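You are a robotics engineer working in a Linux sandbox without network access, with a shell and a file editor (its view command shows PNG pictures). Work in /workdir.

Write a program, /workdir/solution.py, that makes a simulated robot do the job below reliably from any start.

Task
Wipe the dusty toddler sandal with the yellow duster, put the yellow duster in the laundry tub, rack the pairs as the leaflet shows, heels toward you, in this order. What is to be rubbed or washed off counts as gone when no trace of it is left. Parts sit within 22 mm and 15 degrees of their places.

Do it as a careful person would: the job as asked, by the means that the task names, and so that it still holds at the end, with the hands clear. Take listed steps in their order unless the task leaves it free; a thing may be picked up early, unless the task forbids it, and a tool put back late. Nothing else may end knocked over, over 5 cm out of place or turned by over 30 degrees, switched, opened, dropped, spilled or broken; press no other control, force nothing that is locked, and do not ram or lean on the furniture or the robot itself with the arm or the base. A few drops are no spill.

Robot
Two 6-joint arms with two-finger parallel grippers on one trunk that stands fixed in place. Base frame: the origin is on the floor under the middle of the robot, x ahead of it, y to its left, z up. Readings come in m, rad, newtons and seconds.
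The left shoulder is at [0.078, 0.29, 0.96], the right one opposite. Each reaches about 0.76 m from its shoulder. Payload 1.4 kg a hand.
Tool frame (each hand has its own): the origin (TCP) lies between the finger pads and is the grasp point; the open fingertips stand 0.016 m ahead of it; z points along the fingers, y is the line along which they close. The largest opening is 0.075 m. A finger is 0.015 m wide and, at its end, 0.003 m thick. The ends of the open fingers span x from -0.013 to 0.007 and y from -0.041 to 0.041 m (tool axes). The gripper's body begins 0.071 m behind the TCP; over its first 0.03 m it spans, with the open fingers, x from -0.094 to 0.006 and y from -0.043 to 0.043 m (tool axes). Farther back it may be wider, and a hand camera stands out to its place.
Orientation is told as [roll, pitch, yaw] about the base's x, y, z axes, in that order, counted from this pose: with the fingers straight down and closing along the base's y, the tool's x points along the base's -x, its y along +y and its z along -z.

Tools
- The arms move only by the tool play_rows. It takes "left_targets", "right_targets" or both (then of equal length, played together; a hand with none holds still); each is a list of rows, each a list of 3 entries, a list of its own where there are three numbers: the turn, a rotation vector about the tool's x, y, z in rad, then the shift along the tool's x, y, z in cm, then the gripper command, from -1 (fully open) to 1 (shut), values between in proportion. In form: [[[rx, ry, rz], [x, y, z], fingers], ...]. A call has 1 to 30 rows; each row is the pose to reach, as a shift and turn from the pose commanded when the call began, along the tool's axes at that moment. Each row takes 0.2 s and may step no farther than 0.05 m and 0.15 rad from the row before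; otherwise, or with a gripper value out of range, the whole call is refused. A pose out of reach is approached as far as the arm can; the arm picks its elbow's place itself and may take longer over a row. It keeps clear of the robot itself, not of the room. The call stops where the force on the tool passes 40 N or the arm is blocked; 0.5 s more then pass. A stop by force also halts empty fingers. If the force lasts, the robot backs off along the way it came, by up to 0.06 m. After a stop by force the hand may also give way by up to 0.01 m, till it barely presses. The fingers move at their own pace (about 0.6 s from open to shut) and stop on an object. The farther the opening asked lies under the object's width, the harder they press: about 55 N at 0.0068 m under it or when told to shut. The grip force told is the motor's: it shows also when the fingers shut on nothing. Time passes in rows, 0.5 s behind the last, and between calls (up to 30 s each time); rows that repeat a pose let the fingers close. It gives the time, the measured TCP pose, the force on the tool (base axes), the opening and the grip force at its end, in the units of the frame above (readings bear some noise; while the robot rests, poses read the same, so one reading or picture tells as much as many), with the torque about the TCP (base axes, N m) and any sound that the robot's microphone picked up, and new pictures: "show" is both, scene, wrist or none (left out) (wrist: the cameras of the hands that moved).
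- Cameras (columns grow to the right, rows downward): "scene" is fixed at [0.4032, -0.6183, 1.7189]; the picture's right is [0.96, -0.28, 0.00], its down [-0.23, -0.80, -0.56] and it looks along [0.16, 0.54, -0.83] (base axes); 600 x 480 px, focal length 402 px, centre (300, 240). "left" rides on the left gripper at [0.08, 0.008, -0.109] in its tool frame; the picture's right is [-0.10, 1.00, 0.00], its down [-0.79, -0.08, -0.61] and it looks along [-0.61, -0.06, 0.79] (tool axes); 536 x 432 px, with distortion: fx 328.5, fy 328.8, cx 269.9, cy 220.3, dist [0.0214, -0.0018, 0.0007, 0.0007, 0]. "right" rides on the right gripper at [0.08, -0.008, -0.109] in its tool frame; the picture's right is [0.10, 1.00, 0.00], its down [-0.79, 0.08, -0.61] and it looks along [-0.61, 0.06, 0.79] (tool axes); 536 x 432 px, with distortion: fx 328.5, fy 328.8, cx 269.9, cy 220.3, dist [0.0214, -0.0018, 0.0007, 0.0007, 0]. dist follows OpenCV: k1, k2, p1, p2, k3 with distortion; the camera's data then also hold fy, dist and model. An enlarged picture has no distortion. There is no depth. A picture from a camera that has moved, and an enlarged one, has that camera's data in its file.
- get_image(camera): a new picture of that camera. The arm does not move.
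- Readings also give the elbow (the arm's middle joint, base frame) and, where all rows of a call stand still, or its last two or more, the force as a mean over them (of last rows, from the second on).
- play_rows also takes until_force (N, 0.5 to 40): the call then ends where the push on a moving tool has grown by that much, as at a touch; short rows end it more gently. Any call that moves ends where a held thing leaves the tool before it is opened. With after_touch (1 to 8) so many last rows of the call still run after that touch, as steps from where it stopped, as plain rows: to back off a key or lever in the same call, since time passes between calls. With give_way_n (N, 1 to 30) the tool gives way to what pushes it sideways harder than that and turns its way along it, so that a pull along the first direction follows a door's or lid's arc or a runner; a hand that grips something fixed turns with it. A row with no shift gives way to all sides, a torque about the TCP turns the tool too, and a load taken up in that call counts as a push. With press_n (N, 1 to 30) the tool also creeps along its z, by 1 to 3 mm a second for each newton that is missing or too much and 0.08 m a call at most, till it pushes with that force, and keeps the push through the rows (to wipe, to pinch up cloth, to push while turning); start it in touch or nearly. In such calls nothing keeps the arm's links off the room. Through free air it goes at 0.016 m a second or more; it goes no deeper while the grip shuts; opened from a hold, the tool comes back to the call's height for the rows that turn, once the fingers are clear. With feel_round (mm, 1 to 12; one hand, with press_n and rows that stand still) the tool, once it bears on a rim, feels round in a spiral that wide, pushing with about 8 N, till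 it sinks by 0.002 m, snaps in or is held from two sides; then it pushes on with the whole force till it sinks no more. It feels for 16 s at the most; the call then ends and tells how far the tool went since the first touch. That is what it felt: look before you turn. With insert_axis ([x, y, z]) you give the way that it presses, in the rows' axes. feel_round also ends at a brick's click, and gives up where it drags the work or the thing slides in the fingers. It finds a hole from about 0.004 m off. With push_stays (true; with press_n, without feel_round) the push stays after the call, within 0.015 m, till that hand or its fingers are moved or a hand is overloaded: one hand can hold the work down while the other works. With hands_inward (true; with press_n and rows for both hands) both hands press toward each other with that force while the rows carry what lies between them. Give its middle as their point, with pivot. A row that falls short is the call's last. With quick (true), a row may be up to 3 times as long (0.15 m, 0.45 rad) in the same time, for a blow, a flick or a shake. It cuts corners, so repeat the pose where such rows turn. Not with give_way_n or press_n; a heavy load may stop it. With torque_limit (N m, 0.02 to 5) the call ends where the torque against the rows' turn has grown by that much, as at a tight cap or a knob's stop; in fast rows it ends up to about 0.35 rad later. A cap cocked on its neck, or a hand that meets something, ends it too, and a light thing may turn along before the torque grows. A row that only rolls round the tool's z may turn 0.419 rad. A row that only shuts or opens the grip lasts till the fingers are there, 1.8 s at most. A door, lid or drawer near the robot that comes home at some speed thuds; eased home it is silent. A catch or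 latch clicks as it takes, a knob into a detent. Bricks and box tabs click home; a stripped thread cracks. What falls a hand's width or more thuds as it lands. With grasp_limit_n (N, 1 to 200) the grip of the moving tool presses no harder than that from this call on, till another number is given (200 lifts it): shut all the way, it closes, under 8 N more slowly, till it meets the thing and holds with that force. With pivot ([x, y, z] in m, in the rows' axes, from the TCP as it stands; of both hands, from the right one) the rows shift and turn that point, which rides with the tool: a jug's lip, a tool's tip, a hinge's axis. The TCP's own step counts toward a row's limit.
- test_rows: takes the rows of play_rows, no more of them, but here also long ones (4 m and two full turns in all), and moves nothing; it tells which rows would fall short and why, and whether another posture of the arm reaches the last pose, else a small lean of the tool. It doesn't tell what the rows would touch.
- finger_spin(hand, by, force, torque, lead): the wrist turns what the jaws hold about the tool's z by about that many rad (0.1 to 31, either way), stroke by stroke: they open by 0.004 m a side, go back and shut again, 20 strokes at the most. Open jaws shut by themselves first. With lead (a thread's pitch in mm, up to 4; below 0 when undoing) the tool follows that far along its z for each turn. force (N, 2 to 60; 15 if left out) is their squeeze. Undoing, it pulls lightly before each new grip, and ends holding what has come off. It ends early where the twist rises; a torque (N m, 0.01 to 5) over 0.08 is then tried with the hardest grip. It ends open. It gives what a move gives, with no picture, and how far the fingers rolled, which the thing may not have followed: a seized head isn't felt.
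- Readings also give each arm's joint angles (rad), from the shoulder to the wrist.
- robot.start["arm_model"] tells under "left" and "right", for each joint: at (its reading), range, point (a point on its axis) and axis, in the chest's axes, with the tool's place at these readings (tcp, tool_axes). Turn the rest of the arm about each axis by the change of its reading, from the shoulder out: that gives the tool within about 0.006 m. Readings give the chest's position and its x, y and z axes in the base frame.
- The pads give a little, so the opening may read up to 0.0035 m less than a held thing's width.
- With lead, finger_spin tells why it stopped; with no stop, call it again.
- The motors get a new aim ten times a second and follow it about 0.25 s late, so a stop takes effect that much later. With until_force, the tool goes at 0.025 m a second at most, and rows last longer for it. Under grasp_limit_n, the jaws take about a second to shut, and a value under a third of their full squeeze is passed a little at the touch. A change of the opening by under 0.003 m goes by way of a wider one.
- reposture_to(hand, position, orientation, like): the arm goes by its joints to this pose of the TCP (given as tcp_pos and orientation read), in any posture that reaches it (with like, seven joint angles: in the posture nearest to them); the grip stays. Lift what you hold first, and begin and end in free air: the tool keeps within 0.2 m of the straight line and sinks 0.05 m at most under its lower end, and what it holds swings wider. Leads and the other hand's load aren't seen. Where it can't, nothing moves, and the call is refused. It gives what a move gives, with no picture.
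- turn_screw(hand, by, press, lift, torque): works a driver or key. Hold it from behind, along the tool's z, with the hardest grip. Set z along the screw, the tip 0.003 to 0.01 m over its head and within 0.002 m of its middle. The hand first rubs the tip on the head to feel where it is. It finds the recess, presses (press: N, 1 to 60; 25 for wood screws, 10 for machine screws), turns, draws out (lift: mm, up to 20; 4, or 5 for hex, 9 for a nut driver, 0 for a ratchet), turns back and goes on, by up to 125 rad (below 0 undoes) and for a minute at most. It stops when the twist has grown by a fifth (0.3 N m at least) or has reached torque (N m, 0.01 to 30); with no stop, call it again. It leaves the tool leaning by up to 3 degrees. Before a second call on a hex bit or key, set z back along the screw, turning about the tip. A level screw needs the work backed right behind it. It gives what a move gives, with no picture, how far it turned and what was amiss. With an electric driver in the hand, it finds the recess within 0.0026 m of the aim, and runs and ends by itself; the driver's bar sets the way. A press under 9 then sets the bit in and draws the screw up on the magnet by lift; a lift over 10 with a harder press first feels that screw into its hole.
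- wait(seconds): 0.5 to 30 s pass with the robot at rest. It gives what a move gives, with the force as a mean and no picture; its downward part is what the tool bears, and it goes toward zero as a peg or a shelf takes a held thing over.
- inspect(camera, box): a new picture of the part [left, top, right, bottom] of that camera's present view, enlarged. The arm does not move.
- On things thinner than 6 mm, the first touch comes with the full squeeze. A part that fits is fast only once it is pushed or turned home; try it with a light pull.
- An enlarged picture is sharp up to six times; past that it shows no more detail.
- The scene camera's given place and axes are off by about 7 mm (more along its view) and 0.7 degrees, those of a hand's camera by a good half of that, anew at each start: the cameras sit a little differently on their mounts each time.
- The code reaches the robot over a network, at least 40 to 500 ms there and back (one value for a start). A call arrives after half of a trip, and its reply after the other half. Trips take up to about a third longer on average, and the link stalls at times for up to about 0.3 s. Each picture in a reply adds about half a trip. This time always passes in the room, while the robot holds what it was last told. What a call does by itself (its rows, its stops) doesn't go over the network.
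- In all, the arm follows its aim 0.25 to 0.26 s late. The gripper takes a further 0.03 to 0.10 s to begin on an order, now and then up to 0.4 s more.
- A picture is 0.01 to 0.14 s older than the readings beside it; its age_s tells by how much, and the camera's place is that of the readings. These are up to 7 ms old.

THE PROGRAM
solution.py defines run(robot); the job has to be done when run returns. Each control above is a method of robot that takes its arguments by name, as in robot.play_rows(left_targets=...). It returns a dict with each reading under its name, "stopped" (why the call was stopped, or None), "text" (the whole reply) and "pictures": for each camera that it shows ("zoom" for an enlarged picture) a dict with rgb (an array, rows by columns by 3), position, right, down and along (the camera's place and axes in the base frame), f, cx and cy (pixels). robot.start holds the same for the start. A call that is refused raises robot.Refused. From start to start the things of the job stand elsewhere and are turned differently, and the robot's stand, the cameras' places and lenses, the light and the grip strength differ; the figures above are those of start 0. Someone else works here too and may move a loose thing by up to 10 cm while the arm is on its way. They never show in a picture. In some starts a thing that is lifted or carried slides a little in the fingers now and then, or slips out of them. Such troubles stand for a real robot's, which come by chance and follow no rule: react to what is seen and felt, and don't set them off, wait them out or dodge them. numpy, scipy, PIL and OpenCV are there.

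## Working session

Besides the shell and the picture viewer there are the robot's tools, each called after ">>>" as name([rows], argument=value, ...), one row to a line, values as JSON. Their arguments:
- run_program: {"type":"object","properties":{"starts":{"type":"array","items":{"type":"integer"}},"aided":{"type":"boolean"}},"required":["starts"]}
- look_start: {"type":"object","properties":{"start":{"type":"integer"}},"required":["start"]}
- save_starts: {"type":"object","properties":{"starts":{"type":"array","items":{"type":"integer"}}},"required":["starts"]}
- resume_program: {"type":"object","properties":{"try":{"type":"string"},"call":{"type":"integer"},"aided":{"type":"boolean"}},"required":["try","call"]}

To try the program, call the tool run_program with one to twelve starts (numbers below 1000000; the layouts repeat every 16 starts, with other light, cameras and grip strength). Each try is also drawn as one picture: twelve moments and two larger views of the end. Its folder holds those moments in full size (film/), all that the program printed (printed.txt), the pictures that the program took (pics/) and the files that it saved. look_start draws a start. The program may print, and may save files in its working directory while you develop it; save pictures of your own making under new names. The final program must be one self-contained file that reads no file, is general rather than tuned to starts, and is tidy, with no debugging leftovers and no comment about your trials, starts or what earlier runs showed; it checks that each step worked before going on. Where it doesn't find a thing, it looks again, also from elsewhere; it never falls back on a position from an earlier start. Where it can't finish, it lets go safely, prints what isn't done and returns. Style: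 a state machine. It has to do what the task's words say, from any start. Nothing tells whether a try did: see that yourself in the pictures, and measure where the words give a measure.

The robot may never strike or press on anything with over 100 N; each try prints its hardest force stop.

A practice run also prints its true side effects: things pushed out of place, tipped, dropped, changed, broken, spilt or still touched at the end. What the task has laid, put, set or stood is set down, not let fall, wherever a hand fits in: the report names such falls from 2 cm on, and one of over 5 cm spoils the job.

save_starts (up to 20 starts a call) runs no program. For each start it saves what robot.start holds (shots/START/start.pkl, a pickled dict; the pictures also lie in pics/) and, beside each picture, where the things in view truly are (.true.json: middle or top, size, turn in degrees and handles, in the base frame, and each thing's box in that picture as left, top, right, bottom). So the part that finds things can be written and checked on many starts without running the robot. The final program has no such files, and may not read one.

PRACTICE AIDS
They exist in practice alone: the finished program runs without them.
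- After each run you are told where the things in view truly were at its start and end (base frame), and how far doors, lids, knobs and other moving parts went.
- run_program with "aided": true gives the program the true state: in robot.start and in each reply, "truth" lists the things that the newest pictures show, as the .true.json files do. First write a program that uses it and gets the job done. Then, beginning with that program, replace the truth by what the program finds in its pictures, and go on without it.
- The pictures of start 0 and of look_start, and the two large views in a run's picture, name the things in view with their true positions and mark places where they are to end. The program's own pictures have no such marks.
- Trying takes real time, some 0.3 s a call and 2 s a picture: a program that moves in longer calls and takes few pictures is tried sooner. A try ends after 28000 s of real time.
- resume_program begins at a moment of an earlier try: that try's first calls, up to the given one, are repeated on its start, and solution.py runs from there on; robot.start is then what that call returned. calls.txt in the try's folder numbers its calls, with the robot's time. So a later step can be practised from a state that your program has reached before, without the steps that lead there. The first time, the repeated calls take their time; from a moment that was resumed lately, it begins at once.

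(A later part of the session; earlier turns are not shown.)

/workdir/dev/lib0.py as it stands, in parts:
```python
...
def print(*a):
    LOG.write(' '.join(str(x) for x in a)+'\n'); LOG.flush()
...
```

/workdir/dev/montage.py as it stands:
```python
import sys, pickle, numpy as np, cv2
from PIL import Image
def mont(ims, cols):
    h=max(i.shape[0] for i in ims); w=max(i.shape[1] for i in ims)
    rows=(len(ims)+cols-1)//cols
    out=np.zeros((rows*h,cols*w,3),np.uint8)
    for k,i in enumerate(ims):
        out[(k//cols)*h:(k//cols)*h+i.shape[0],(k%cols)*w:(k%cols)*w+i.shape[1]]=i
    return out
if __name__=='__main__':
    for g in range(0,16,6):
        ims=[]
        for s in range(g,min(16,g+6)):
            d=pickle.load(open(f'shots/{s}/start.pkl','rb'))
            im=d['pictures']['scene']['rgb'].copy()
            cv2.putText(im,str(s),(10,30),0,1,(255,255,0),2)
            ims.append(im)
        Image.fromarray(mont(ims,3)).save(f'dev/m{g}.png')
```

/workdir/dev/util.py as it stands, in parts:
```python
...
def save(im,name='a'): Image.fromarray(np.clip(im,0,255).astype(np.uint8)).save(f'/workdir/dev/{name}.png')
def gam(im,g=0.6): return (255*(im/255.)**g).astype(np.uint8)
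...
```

```bash
cd /workdir && cat src/10_geometry.py src/50_arm.py dev/hdr.py dev/util.py dev/show.py dev/e6.py
```

```text
import cv2
import numpy as np
from scipy import ndimage
from scipy.interpolate import CubicSpline
from scipy.optimize import least_squares
from scipy.spatial.transform import Rotation

UP = np.array([0.0, 0.0, 1.0])
FINGERS_DOWN = np.diag([-1.0, 1.0, -1.0])
SIDES = {"left": 1.0, "right": -1.0}
FULL_OPENING = 0.075
deg = np.radians


# ---------------------------------------------------------------- geometry

def turn(vector):
    return Rotation.from_rotvec(vector).as_matrix()


def turn_vector(matrix):
    return Rotation.from_matrix(matrix).as_rotvec()


def about(axis, angle):
    """Rotation matrices about base axis 0, 1 or 2, for one angle or an array of them."""
    c, s = np.cos(angle), np.sin(angle)
    i, j = (axis + 1) % 3, (axis + 2) % 3
    m = np.zeros(np.shape(angle) + (3, 3))
    m[..., axis, axis] = 1
    m[..., i, i], m[..., j, j], m[..., j, i], m[..., i, j] = c, c, s, -s
    return m


def attitude(yaw, tilt, lean=0.0):
    """Tool axes: fingers down, leaned sideways, tilted forward, then turned to the yaw."""
    return about(2, yaw) @ about(1, -tilt) @ about(0, lean) @ FINGERS_DOWN


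def wrap(angle):
    return (angle + np.pi) % (2 * np.pi) - np.pi


def grid(*axes):
    """All combinations of the values along the axes, one to a row."""
    return np.stack(np.meshgrid(*axes, indexing="ij"), -1).reshape(-1, len(axes))


def span(half, step):
    n = int(round(half / step))
    return np.arange(-n, n + 1) * step


def placed(points, pose):
    """Points of a thing's own frame, for the thing standing at pose (x, y, z, heading)."""
    pose = np.asarray(pose, float)
    return points @ np.swapaxes(about(2, pose[..., 3]), -1, -2) + pose[..., None, :3]


def spot(point, pose):
    return placed(np.array([point], float), pose)[..., 0, :]


def unplaced(points, pose):
    return (points - pose[:3]) @ about(2, pose[3])


class Kinematics:
    """Closed-form model of one arm.

    A posture holds: azimuth, rise of the upper arm, elbow bend, wrist bend, wrist swing, roll.
    """

    def __init__(self, model, chest):
        used = [0, 1, 3, 4, 5, 6]
        points = np.array(model["point"])[used] + chest
        axes = np.array(model["axis"])[used]
        tcp, tool = np.array(model["tcp"]) + chest, np.array(model["tool_axes"]).T
        along = np.linalg.lstsq(np.stack([axes[4], -axes[5]], 1), points[5] - points[4], rcond=None)[0]
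        wrist = points[4] + along[0] * axes[4]
        self.base = np.array([points[0, 0], points[0, 1], points[1, 2]])
        self.offset = np.linalg.norm(points[1] - self.base)
        self.links = [np.linalg.norm(b - a) for a, b in
                      ((points[1], points[2]), (points[2], points[3]), (points[3], wrist))]
        self.wrist = tool.T @ (wrist - tcp)
        room = np.array(model["range"])[used] - np.array(model["at"])[used, None]
        now = self.solve(tcp, tool)[0]
        self.low, self.high = now + room[:, 0], now + room[:, 1]
        self.low[0], self.high[0] = -deg(100), deg(100)
        self.low[1], self.high[1] = now[1] - room[1, 1], now[1] - room[1, 0]
        self.low[2] = 0.25
        for joint in (4, 5):
            self.high[joint] = (room[joint, 1] - room[joint, 0]) / 2
            self.low[joint] = -self.high[joint]

    def solve(self, position, axes):
        """Postures for tool poses, and by how much the arm is too short for them."""
        upper, fore, hand = self.links
        wrist = position + axes @ self.wrist - self.base
        azimuth = np.arctan2(wrist[..., 1], wrist[..., 0])
        m = about(2, -azimuth) @ axes @ FINGERS_DOWN
        tilt = np.arctan2(-m[..., 0, 2], m[..., 2, 2])
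        swing = -np.arcsin(np.clip(m[..., 1, 2], -1, 1))
        roll = np.arctan2(m[..., 1, 0], m[..., 1, 1])
        out = np.hypot(wrist[..., 0], wrist[..., 1]) - self.offset - hand * np.sin(tilt)
        high = wrist[..., 2] + hand * np.cos(tilt)
        reach = np.hypot(out, high)
        bend = np.arccos(np.clip((reach ** 2 - upper ** 2 - fore ** 2) / (2 * upper * fore), -1, 1))
        rise = np.arctan2(high, out) + np.arctan2(fore * np.sin(bend), upper + fore * np.cos(bend))
        posture = np.stack([azimuth, rise, bend, rise - bend - tilt + np.pi / 2, swing, roll], -1)
        return posture, reach - upper - fore

    def posture(self, position, axes):
        return self.solve(position, axes)[0]

    def slack(self, position, axes):
        """The least room (rad) that any joint has left at these tool poses; below 0 is out of reach."""
        posture, short = self.solve(position, axes)
        return np.minimum(posture - self.low, self.high - posture).min(-1) - 10 * np.maximum(short, 0)

    def chain(self, posture):
        """Shoulder, elbow, wrist joint, wrist centre and TCP of postures, and the tool's axes."""
        azimuth, rise, bend, wrist_bend, swing, roll = np.moveaxis(np.asarray(posture), -1, 0)
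        out = about(2, azimuth)[..., 0]
        joints = [self.base + self.offset * out]
        for length, slope in zip(self.links, (rise, rise - bend, rise - bend - wrist_bend)):
            joints.append(joints[-1] + length * (np.cos(slope)[..., None] * out + np.sin(slope)[..., None] * UP))
        tilt = rise - bend - wrist_bend + np.pi / 2
        axes = about(2, azimuth) @ about(1, -tilt) @ about(0, swing) @ about(2, roll) @ FINGERS_DOWN
        joints.append(joints[-1] - axes @ self.wrist)
        return np.stack(joints, -2), axes

    def pose(self, posture):
        joints, axes = self.chain(posture)
        return joints[..., -1, :], axes

    def sweep(self, start, end, count=40):
        """Tool poses on the way from one posture to another, all joints moving evenly."""
        return self.pose(start + np.linspace(0, 1, count + 1)[1:, None] * (end - start))


# ---------------------------------------------------------------- moving an arm

class Trouble(Exception):
    """A step did not go as it should."""


class Arm:
    """Plays tool paths given in the base frame, and keeps the latest readings."""

    def __init__(self, robot, side):
        self.robot, self.side = robot, side
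        self.kin = Kinematics(robot.start["arm_model"][side], np.array(robot.start["chest position"]))
        self.rest = np.array([SIDES[side] * 1.15, 1.5, 1.6, 1.45, 0.0, 0.0])
        self.read(robot.start)
        self.aim, self.aim_axes, self.opening = self.position, self.axes, self.width

    def read(self, reply):
        self.reply = reply
        self.position = np.array(reply[self.side + "_tcp_pos"])
        self.axes = Rotation.from_euler("xyz", reply[self.side + "_orientation"]).as_matrix() @ FINGERS_DOWN
        self.width = reply[self.side + "_gripper_width"]
        self.squeeze = reply[self.side + "_gripper_force"]

    @property
    def posture(self):
        return self.kin.posture(self.aim, self.aim_axes)

    def follow(self, positions, axes, step=0.04, dwell=0, **options):
        """Pass through the poses in rows of about `step` metres, then stand for `dwell` rows."""
        positions = np.vstack([self.aim, positions])
        turns = Rotation.from_matrix(np.concatenate([self.aim_axes[None], axes]))
        legs = (turns[:-1].inv() * turns[1:]).as_rotvec()
        cost = np.maximum(np.linalg.norm(np.diff(positions, axis=0), axis=1) / step,
                          np.linalg.norm(legs, axis=1) / min(0.14, 3.5 * step))
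        marks = np.r_[0, np.cumsum(cost + 1e-9)]
        count = max(1, int(np.ceil(marks[-1] - 1e-6)))
        where = np.interp(np.linspace(0, marks[-1], count + 1)[1:], marks, np.arange(len(marks)))
        where = np.r_[where, [where[-1]] * dwell]
        leg = np.minimum(where.astype(int), len(legs) - 1)
        part = (where - leg)[:, None]
        positions = positions[leg] + part * (positions[leg + 1] - positions[leg])
        axes = (turns[leg] * Rotation.from_rotvec(part * legs[leg])).as_matrix()
        for first in range(0, len(where), 30):
            self.play(positions[first:first + 30], axes[first:first + 30], options)

    def play(self, positions, axes, options):
        fingers = float(np.clip(1 - 2 * self.opening / FULL_OPENING, -1, 1))
        rows = [[turn_vector(self.aim_axes.T @ a).tolist(), (100 * (p - self.aim) @ self.aim_axes).tolist(), fingers]
                for p, a in zip(positions, axes)]
        reply = self.robot.play_rows(**{self.side + "_targets": rows}, **options)
        self.read(reply)
        self.aim, self.aim_axes = positions[-1], axes[-1]
        if reply["stopped"] or "out of reach" in reply["text"]:
            self.aim, self.aim_axes = self.position, self.axes
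            raise Trouble(f"the {self.side} hand was stopped: {reply['stopped'] or 'out of reach'}")

    def move(self, position, axes=None, **options):
        self.follow(np.array([position]), np.array([self.aim_axes if axes is None else axes]), **options)

    def shift(self, by, **options):
        self.move(self.aim + by, **options)

    def grip(self, opening, **options):
        self.opening = opening
        self.shift(np.zeros(3), dwell=2, **options)


import pickle, time
np.set_printoptions(precision=4, suppress=True, linewidth=200)
LOG=open('log.txt','w')
def log(*a):
    LOG.write(' '.join(str(x) for x in a)+'\n'); LOG.flush()
def things(d,name):
    return [t for t in d['truth'] if name in t['name']]
import numpy as np, cv2, pickle, json, glob, sys
from PIL import Image
from scipy.spatial.transform import Rotation as Rot
sys.path.insert(0,'/workdir/dev')
from montage import mont
np.set_printoptions(precision=4, suppress=True, linewidth=200)
def rv(v): return Rot.from_rotvec(np.asarray(v,float)).as_matrix()
def lg(R): return Rot.from_matrix(R).as_rotvec()
DOWN=np.diag([-1.,1,-1])
def readR(o): return Rot.from_euler('xyz',o).as_matrix()@DOWN
def px(cam,p):
    d=np.array(p)-cam['position']; z=d@cam['along']
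    return np.stack([cam['cx']+cam['f']*(d@cam['right'])/z, cam['cy']+cam['f']*(d@cam['down'])/z],-1)
def save(im,name='a'): Image.fromarray(np.clip(im,0,255).astype(np.uint8)).save(f'/workdir/dev/{name}.png')
def gam(im,g=0.6): return (255*(im/255.)**g).astype(np.uint8)
def poly(im,u,c,closed=False,t=1): cv2.polylines(im,[np.round(np.array(u)*16).astype(np.int32)],closed,c,t,cv2.LINE_AA,4)
def loadpic(f):
    c={k:(np.array(v) if isinstance(v,list) else v) for k,v in json.load(open(f[:-4]+'.json')).items()}
    c['rgb']=np.array(Image.open(f).convert('RGB')); return c
def topview(cam,c,yaw,z,L=0.09,W=0.045,res=0.00025):
    ya=np.radians(yaw+90); u=np.array([np.cos(ya),np.sin(ya),0]); v=np.array([-u[1],u[0],0])
    A,B=np.meshgrid(np.arange(L,-L,-res),np.arange(W,-W,-res),indexing='ij')
    P=np.array([c[0],c[1],z])+A[...,None]*u+B[...,None]*v
    m=px(cam,P).astype(np.float32)
    return cv2.remap(cam['rgb'],m[...,0],m[...,1],cv2.INTER_CUBIC)
import sys,glob; sys.path.insert(0,'/workdir/dev')
from montage import mont
import numpy as np, cv2
from PIL import Image
# usage: show.py glob cols [scale] [gamma] [slice]
fs=sorted(glob.glob(sys.argv[1])); cols=int(sys.argv[2]); sc=float(sys.argv[3]) if len(sys.argv)>3 else 1; g=float(sys.argv[4]) if len(sys.argv)>4 else 1
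if len(sys.argv)>5: fs=eval('fs[%s]'%sys.argv[5]) if ':' in sys.argv[5] else [fs[int(i)] for i in sys.argv[5].split(',')]
ims=[]
for f in fs:
    im=(255*(np.array(Image.open(f).convert('RGB'))/255.)**g).astype(np.uint8)
    im=cv2.resize(im,None,fx=sc,fy=sc,interpolation=cv2.INTER_AREA)
    cv2.putText(im,f.split('/')[-1][:-4],(3,14),0,0.45,(255,255,0),1); ims.append(im)
Image.fromarray(mont(ims,cols)).save('/workdir/dev/a.png'); print(len(fs))
def px(cam,p):
    d=np.array(p)-cam['position']; z=d@cam['along']
    return np.stack([cam['cx']+cam['f']*(d@cam['right'])/z, cam['cy']+cam['f']*(d@cam['down'])/z],-1)
def zoom(robot,cam,p,size):
    dist=np.linalg.norm(np.array(p)-cam['position']); w=int(np.clip(size*cam['f']/dist/5,16,120))*5
    H,W=cam['rgb'].shape[:2]; h=w*4//5; u=px(cam,p)
    x0=int(np.clip(u[0]-w/2,0,W-w)); y0=int(np.clip(u[1]-h/2,0,H-h))
    return robot.inspect(camera='scene',box=[x0,y0,x0+w,y0+h])['pictures']['zoom']
def run(robot):
    A={h:Arm(robot,h) for h in SIDES}
    for a in A.values(): a.follow(*a.kin.sweep(a.posture,a.rest))
    d=robot.get_image(camera='scene'); cam=d['pictures']['scene']
    out={'scene':cam,'truth':d['truth'],'shoes':[],'hand':[]}
    du=np.array(things(d,'duster')[0]['centre']); rack=du+[-0.011,-0.399,0.03]; out['rack']=rack
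    out['halves']=[zoom(robot,cam,rack+[-0.09,y,0],0.75) for y in (0.28,-0.33)]
    S=[t for t in things(d,'toddler') if 'rack' not in t['name']]
    for t in S: out['shoes'].append((t,zoom(robot,cam,t['centre'],0.26)))
    S.sort(key=lambda t:-t['centre'][1])
    rng=np.random.default_rng(int(abs(S[0]['centre'][0]*1e4)))
    for h,part in (('left',S[:4]),('right',S[:3:-1])):
        a=A[h]
        for t in part:
            c=np.array(t['centre']); hd=deg(t['yaw']+90)
            yaw=hd if abs(wrap(hd))<deg(100) else wrap(hd+np.pi)
            g=c-0.04*about(2,yaw)[:,0]; g[2]=0.85
            ts=[x for x in rng.permutation(np.arange(0,45,5)) if a.kin.slack(g+0.04*UP,attitude(yaw,deg(x)))>0.05 and a.kin.slack(g,attitude(yaw,deg(x)))>0.05]
            if not ts: continue
            R=attitude(yaw,deg(min(ts[:2]))); g=g-0.03*R[:,2]*0
            a.follow(*a.kin.sweep(a.posture,a.kin.posture(g+0.04*UP,R)))
            a.move(g,show='wrist',dwell=1)
            out['hand'].append((h,t,a.reply)); a.shift(0.04*UP)
        a.follow(*a.kin.sweep(a.posture,a.rest))
    pickle.dump(out,open('e6.pkl','wb'))
```

View /workdir/start0/pics/000_scene.png

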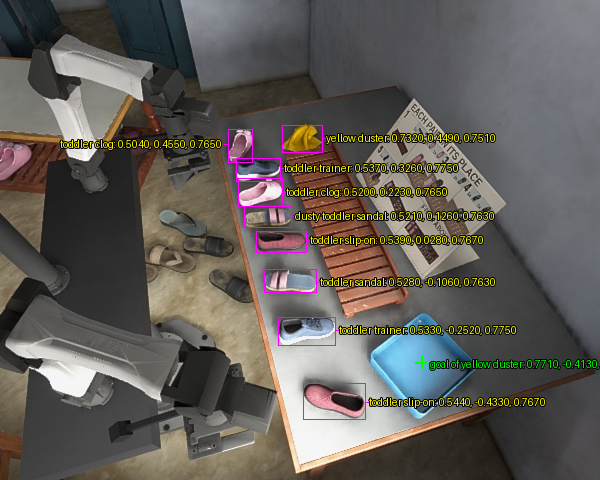

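```bash
cd /workdir && cat > dev/data.py <<'EOF'
import pickle,glob,numpy as np
def load():
    D={}
    for f in glob.glob('/workdir/runs/01[345]_start*/e6.pkl'):
        s=int(f.split('start')[1].split('/')[0]); D[s]=pickle.load(open(f,'rb'))
    return dict(sorted(D.items()))
def kind(t):
    for k in ('clog','sandal','trainer','slip-on'):
        if k in t['name']: return k
def tpose(t):
    return np.array([t['centre'][0],t['centre'][1],t['centre'][2]-t['size'][2]/2,np.radians(t['yaw']+90)])
EOF
cat > /tmp/a.py <<'EOF'
import sys; sys.path.insert(0,'/workdir/dev')
from util import *; from data import *
D=load(); d=D[0]
print(d['truth'][:3]); print({k:(v if k!='rgb' else v.shape) for k,v in d['halves'][0].items()})
print({k:(v if k!='rgb' else v.shape) for k,v in d['hand'][0][2]['pictures']['left'].items()})
print(d['hand'][0][2]['text'])
ims=[cv2.resize(D[s]['scene']['rgb'],(480,384),interpolation=cv2.INTER_AREA) for s in D]
save(mont(ims,4))
EOF
python3 /tmp/a.py
```

```text
[{'name': 'yellow duster', 'centre': [0.732, 0.449, 0.751], 'corners': [[0.716, 0.501, 0.745], [0.641, 0.423, 0.741], [0.72, 0.372, 0.748], [0.787, 0.409, 0.742]], 'top_z': 0.773}, {'name': 'dusty toddler sandal', 'centre': [0.521, 0.126, 0.763], 'size': [0.056, 0.144, 0.046], 'yaw': -97.0, 'tilt': 0, 'foot_top_z': [0.74, 0.786]}, {'name': 'tub', 'top': [0.771, -0.413, 0.744], 'size': [0.169, 0.184], 'yaw': -70.0}]
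{'position': array([ 0.4032, -0.6183,  1.7189]), 'right': array([ 0.9602, -0.2794,  0.    ]), 'down': array([-0.2313, -0.7952, -0.5605]), 'along': array([ 0.1566,  0.5382, -0.8281]), 'f': 1096.4, 'cx': 340.9, 'cy': 474.5, 'age_s': 0.099, 'rgb': (480, 600, 3)}
{'position': array([0.4344, 0.3611, 0.9622]), 'right': array([-0.7784,  0.6277, -0.0098]), 'down': array([0.4889, 0.6159, 0.6179]), 'along': array([ 0.3939,  0.4761, -0.7862]), 'f': 328.5, 'cx': 269.9, 'cy': 220.3, 'fy': 328.8, 'dist': array([ 0.0214, -0.0018,  0.0007,  0.0007,  0.    ]), 'model': 'radial', 'age_s': 0.023, 'rgb': (432, 536, 3)}
time_s: 9.8
left_tcp_pos: [0.4857, 0.4232, 0.8529]
left_orientation: [-0.01, -0.007, 0.991]
left_wrist_force: [0.8, 0.7, 1.2]
left_ft_torque: [0.0, -0.02, 0.0]
left_gripper_width: 0.0751
left_gripper_force: 0.1
left_joint angles: [-0.344, 0.887, 0.0, 1.058, 1.187, 1.567, 0.648]
left_elbow: [0.2707, 0.377, 1.1249]
right_tcp_pos: [0.1637, -0.5281, 0.9565]
right_orientation: [-0.002, -0.009, -1.141]
right_wrist_force: [0.2, -1.2, -0.4]
right_ft_torque: [0.01, 0.03, 0.02]
right_gripper_width: 0.075
right_gripper_force: 0.1
right_joint angles: [-1.143, 0.082, 0.0, 1.833, 1.218, 1.573, -0.003]
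right_elbow: [0.0768, -0.3362, 1.2214]
left joints allow a turn about the tool's z of: [2.793, -1.396]
chest position: [0.0001, 0.0001, 0.96]
chest axes: [[1.0, 0.0, 0.0], [0.0, 1.0, 0.0], [0.0, 0.0, 1.0]]
```

View /workdir/dev/a.png

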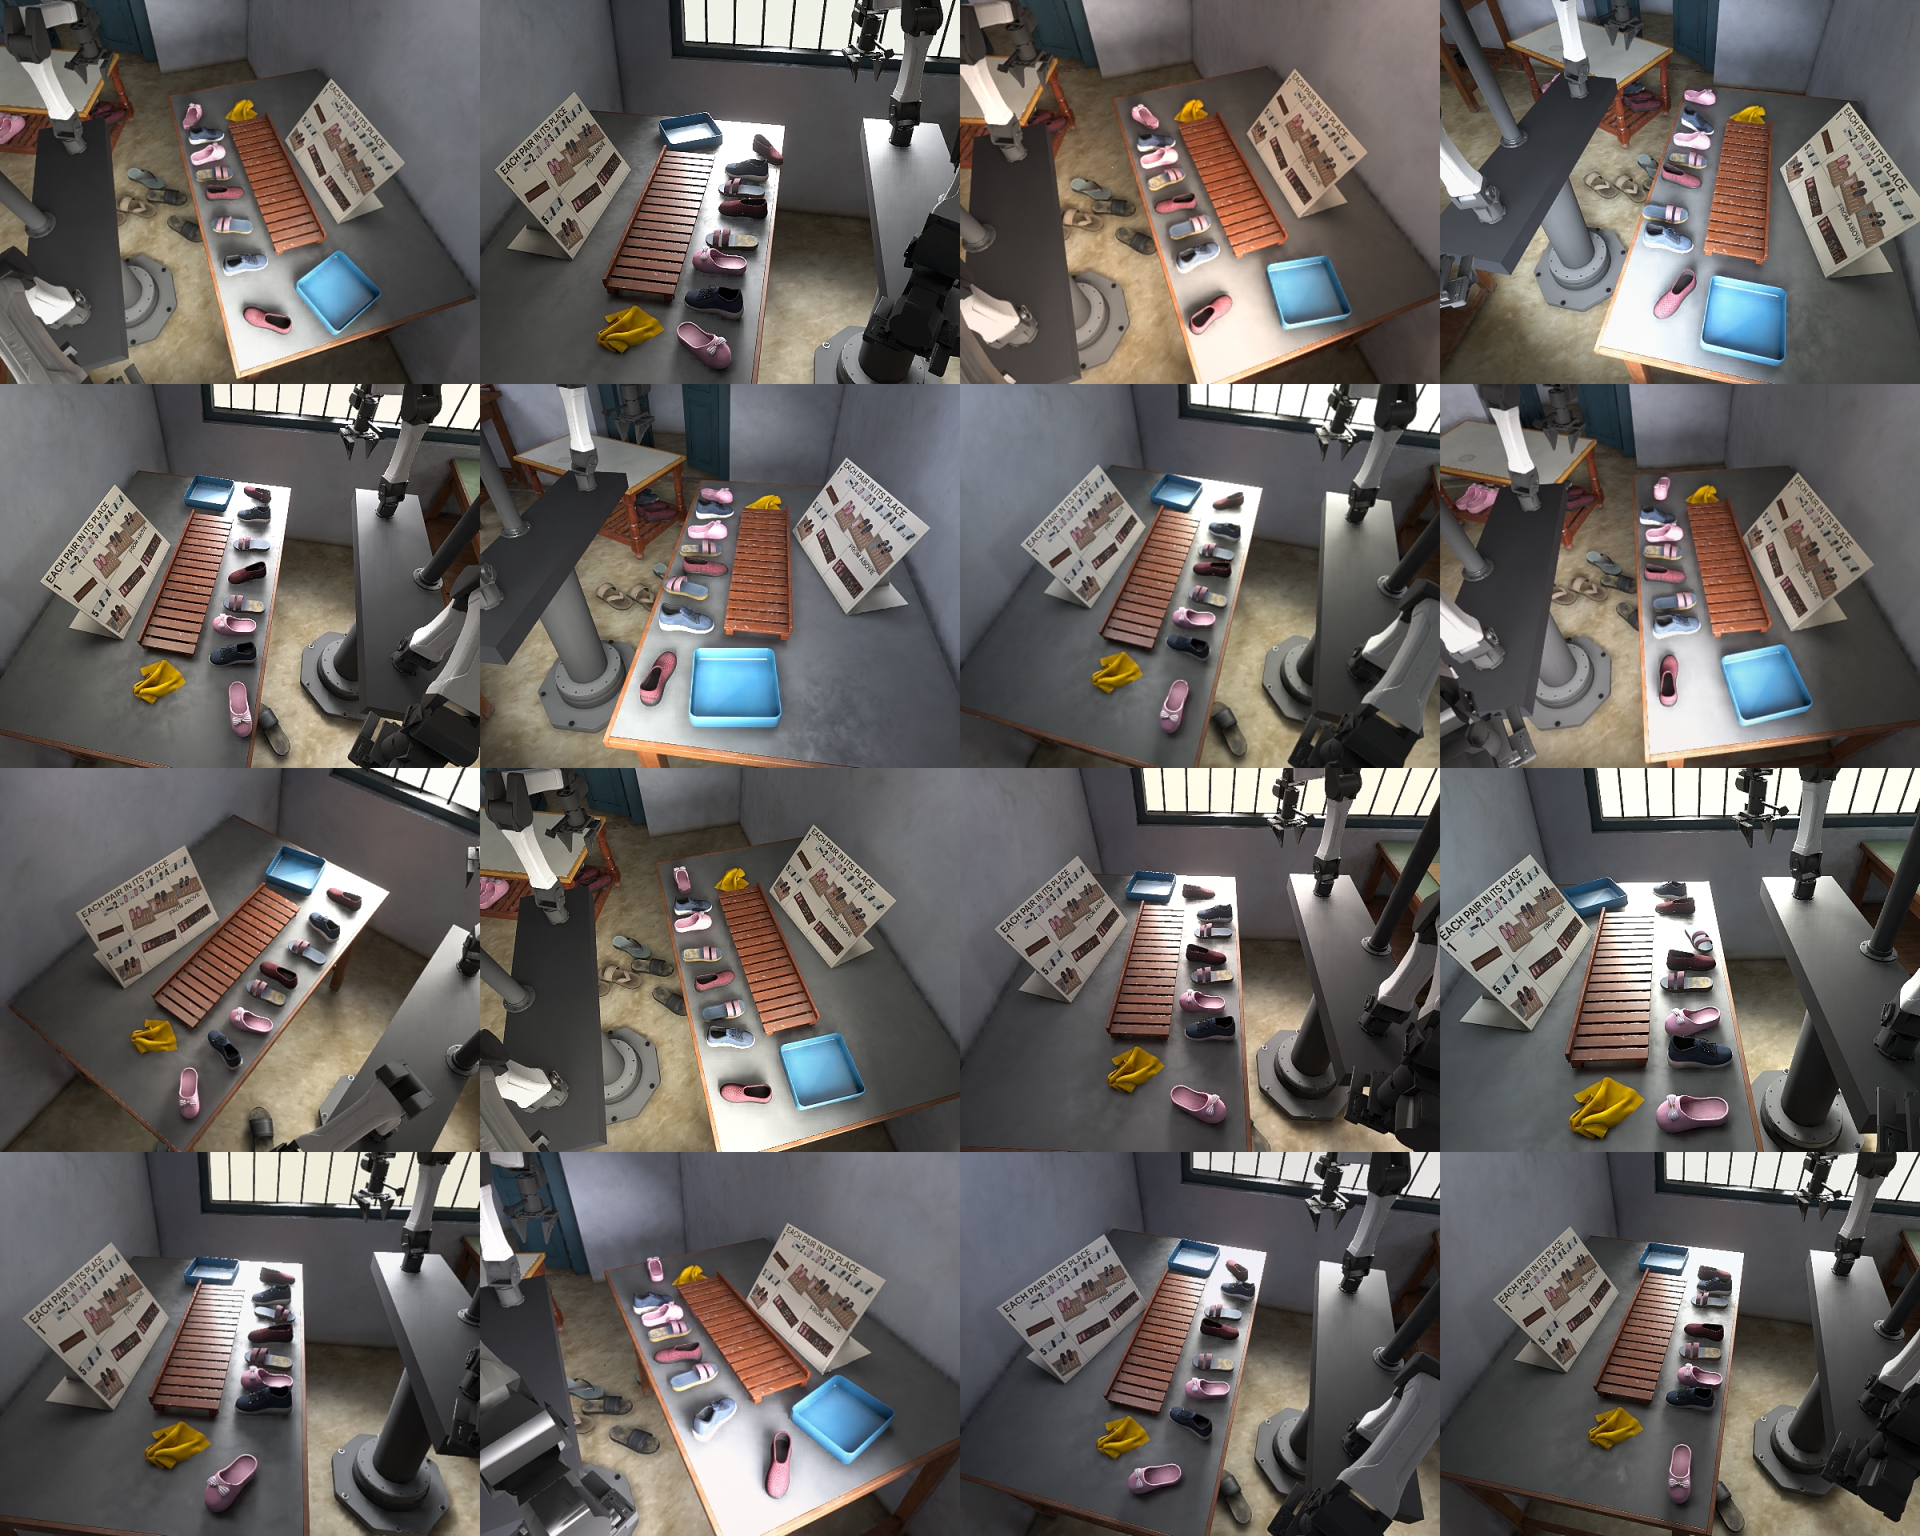

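```bash
cd /workdir && cat > /tmp/a.py <<'EOF'
import sys; sys.path.insert(0,'/workdir/dev')
from util import *; from data import *
D=load()
ims=[]
for s in (0,1,5,8,11,12):
    S=sorted(D[s]['shoes'],key=lambda x:(kind(x[0]),-x[0]['centre'][1]))
    for t,c in S: ims.append(cv2.resize(c['rgb'],(240,192),interpolation=cv2.INTER_AREA))
save(mont(ims,8))
ims=[]
for s in (0,1,5,8):
    for h,t,r in D[s]['hand'][:6]: ims.append(cv2.resize(r['pictures'][h]['rgb'],(322,260),interpolation=cv2.INTER_AREA))
save(mont(ims,6),'b')
EOF
python3 /tmp/a.py
```

```text
(no output)
```

View /workdir/dev/a.png

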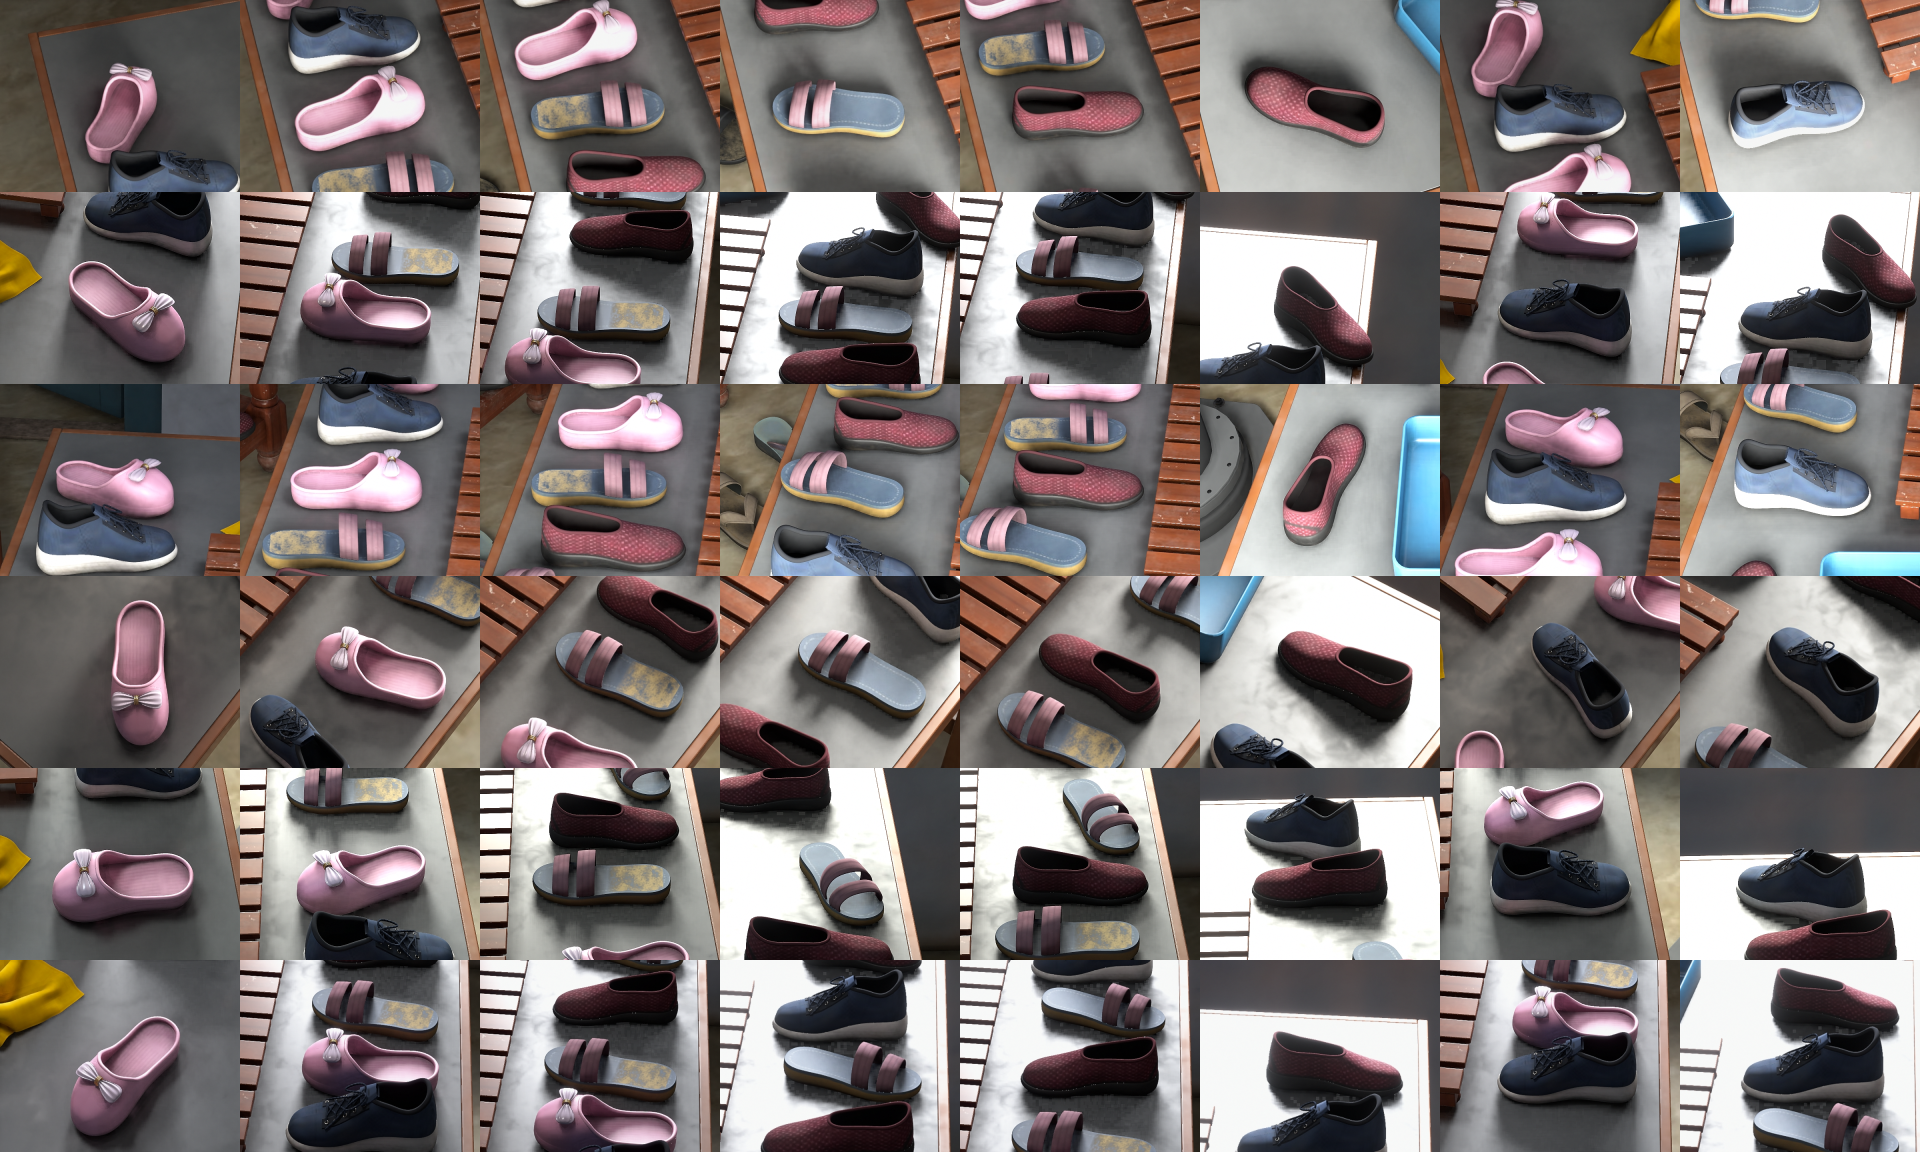

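View /workdir/dev/b.png

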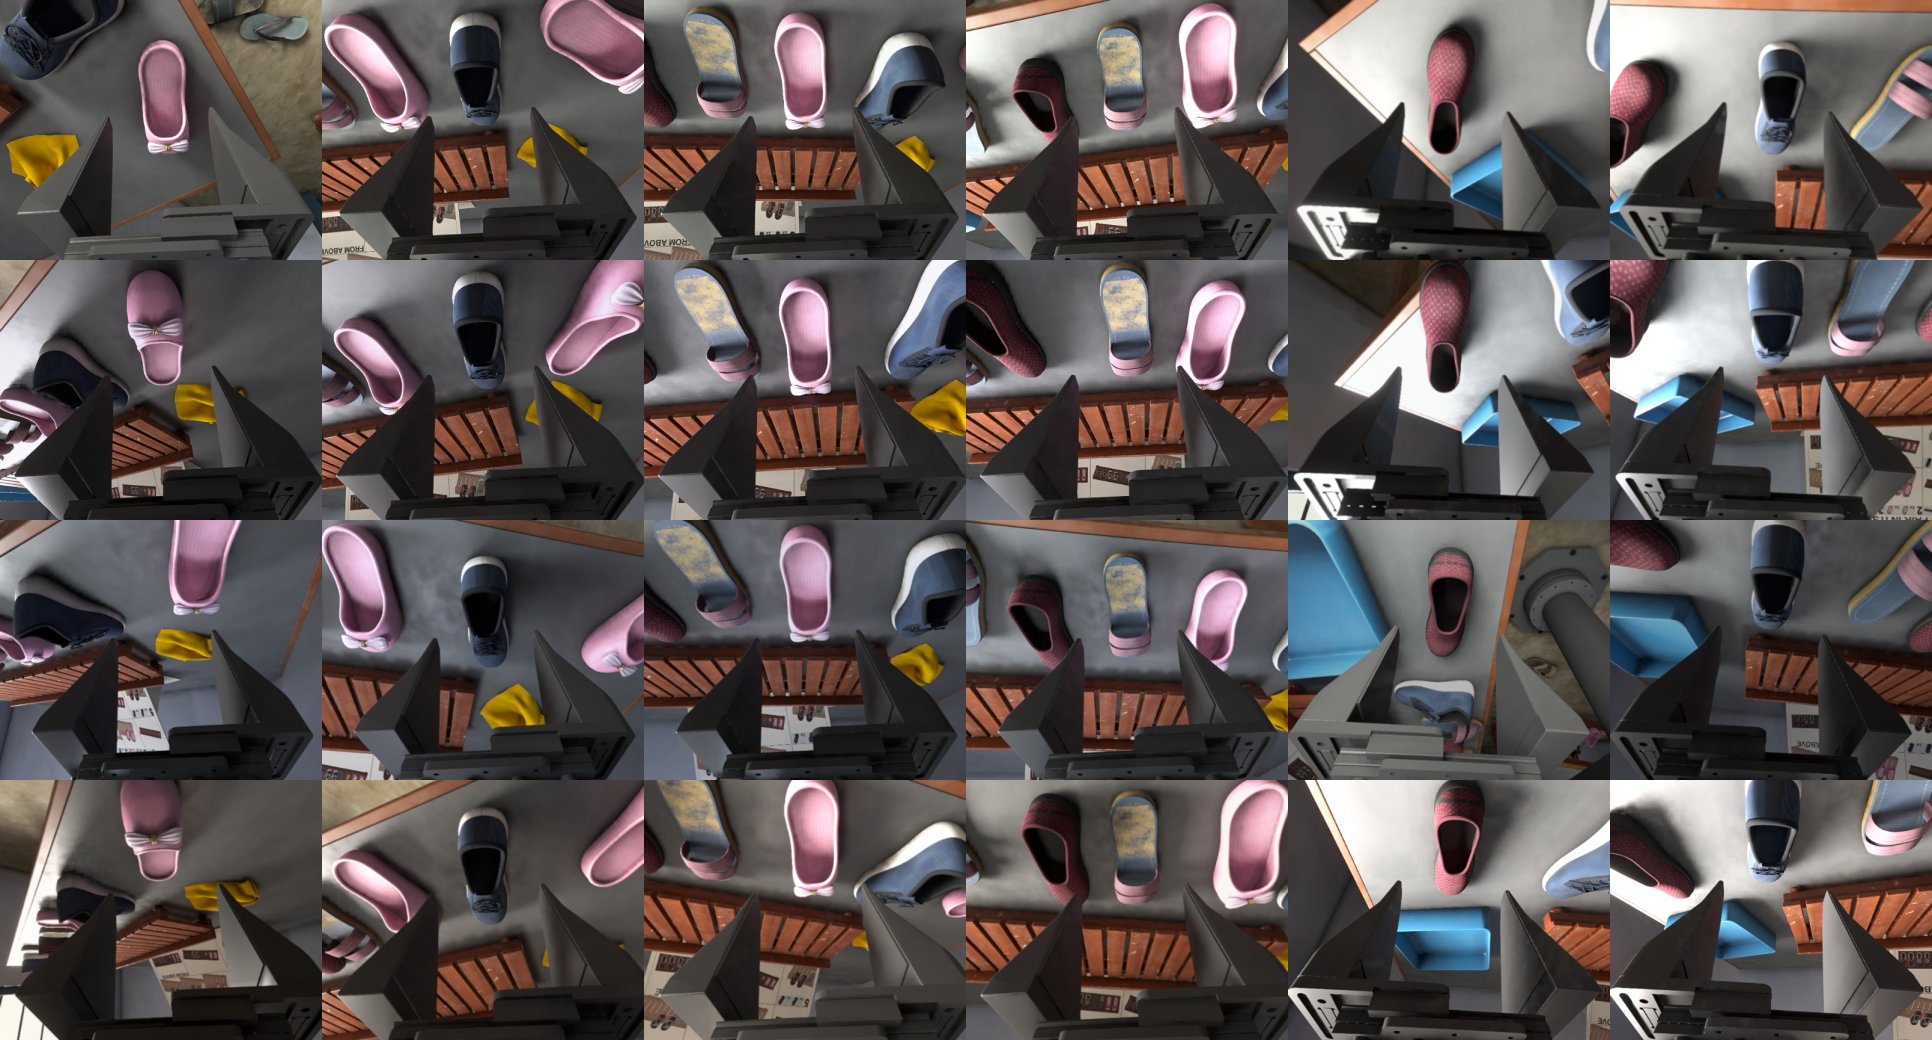

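```bash
cd /workdir
cat > /tmp/a.py <<'EOF'
import sys; sys.path.insert(0,'/workdir/dev')
from util import *; from data import *
D=load()
ims=[]
for k in ('clog','sandal','trainer','slip-on'):
    L=[]
    for s in D:
        for t,c in D[s]['shoes']:
            if kind(t)!=k: continue
            p=tpose(t); v=c['position']-p[:3]; v/=np.linalg.norm(v)
            az=np.degrees((np.arctan2(v[1],v[0])-p[3]+np.pi)%(2*np.pi)-np.pi); L.append((np.degrees(np.arcsin(v[2])),az,s,t,c))
    top=max(L,key=lambda x:x[0]); side=min([x for x in L if x[2] in (0,2,3,5,7,9,13)],key=lambda x:x[0]+0.5*abs(abs(x[1])-90)); side2=min([x for x in L if x[2] not in (0,2,3,5,7,9,13)],key=lambda x:x[0]+0.5*abs(abs(x[1])-90))
    for el,az,s,t,c in (top,side,side2):
        im=gam(c['rgb'],0.7)[40:440,40:560].copy(); cv2.putText(im,f'{s} el{el:.0f} az{az:.0f}',(5,20),0,0.6,(255,255,0),2); ims.append(im)
save(mont(ims,3))
EOF
python3 /tmp/a.py
```

```text
(no output)
```

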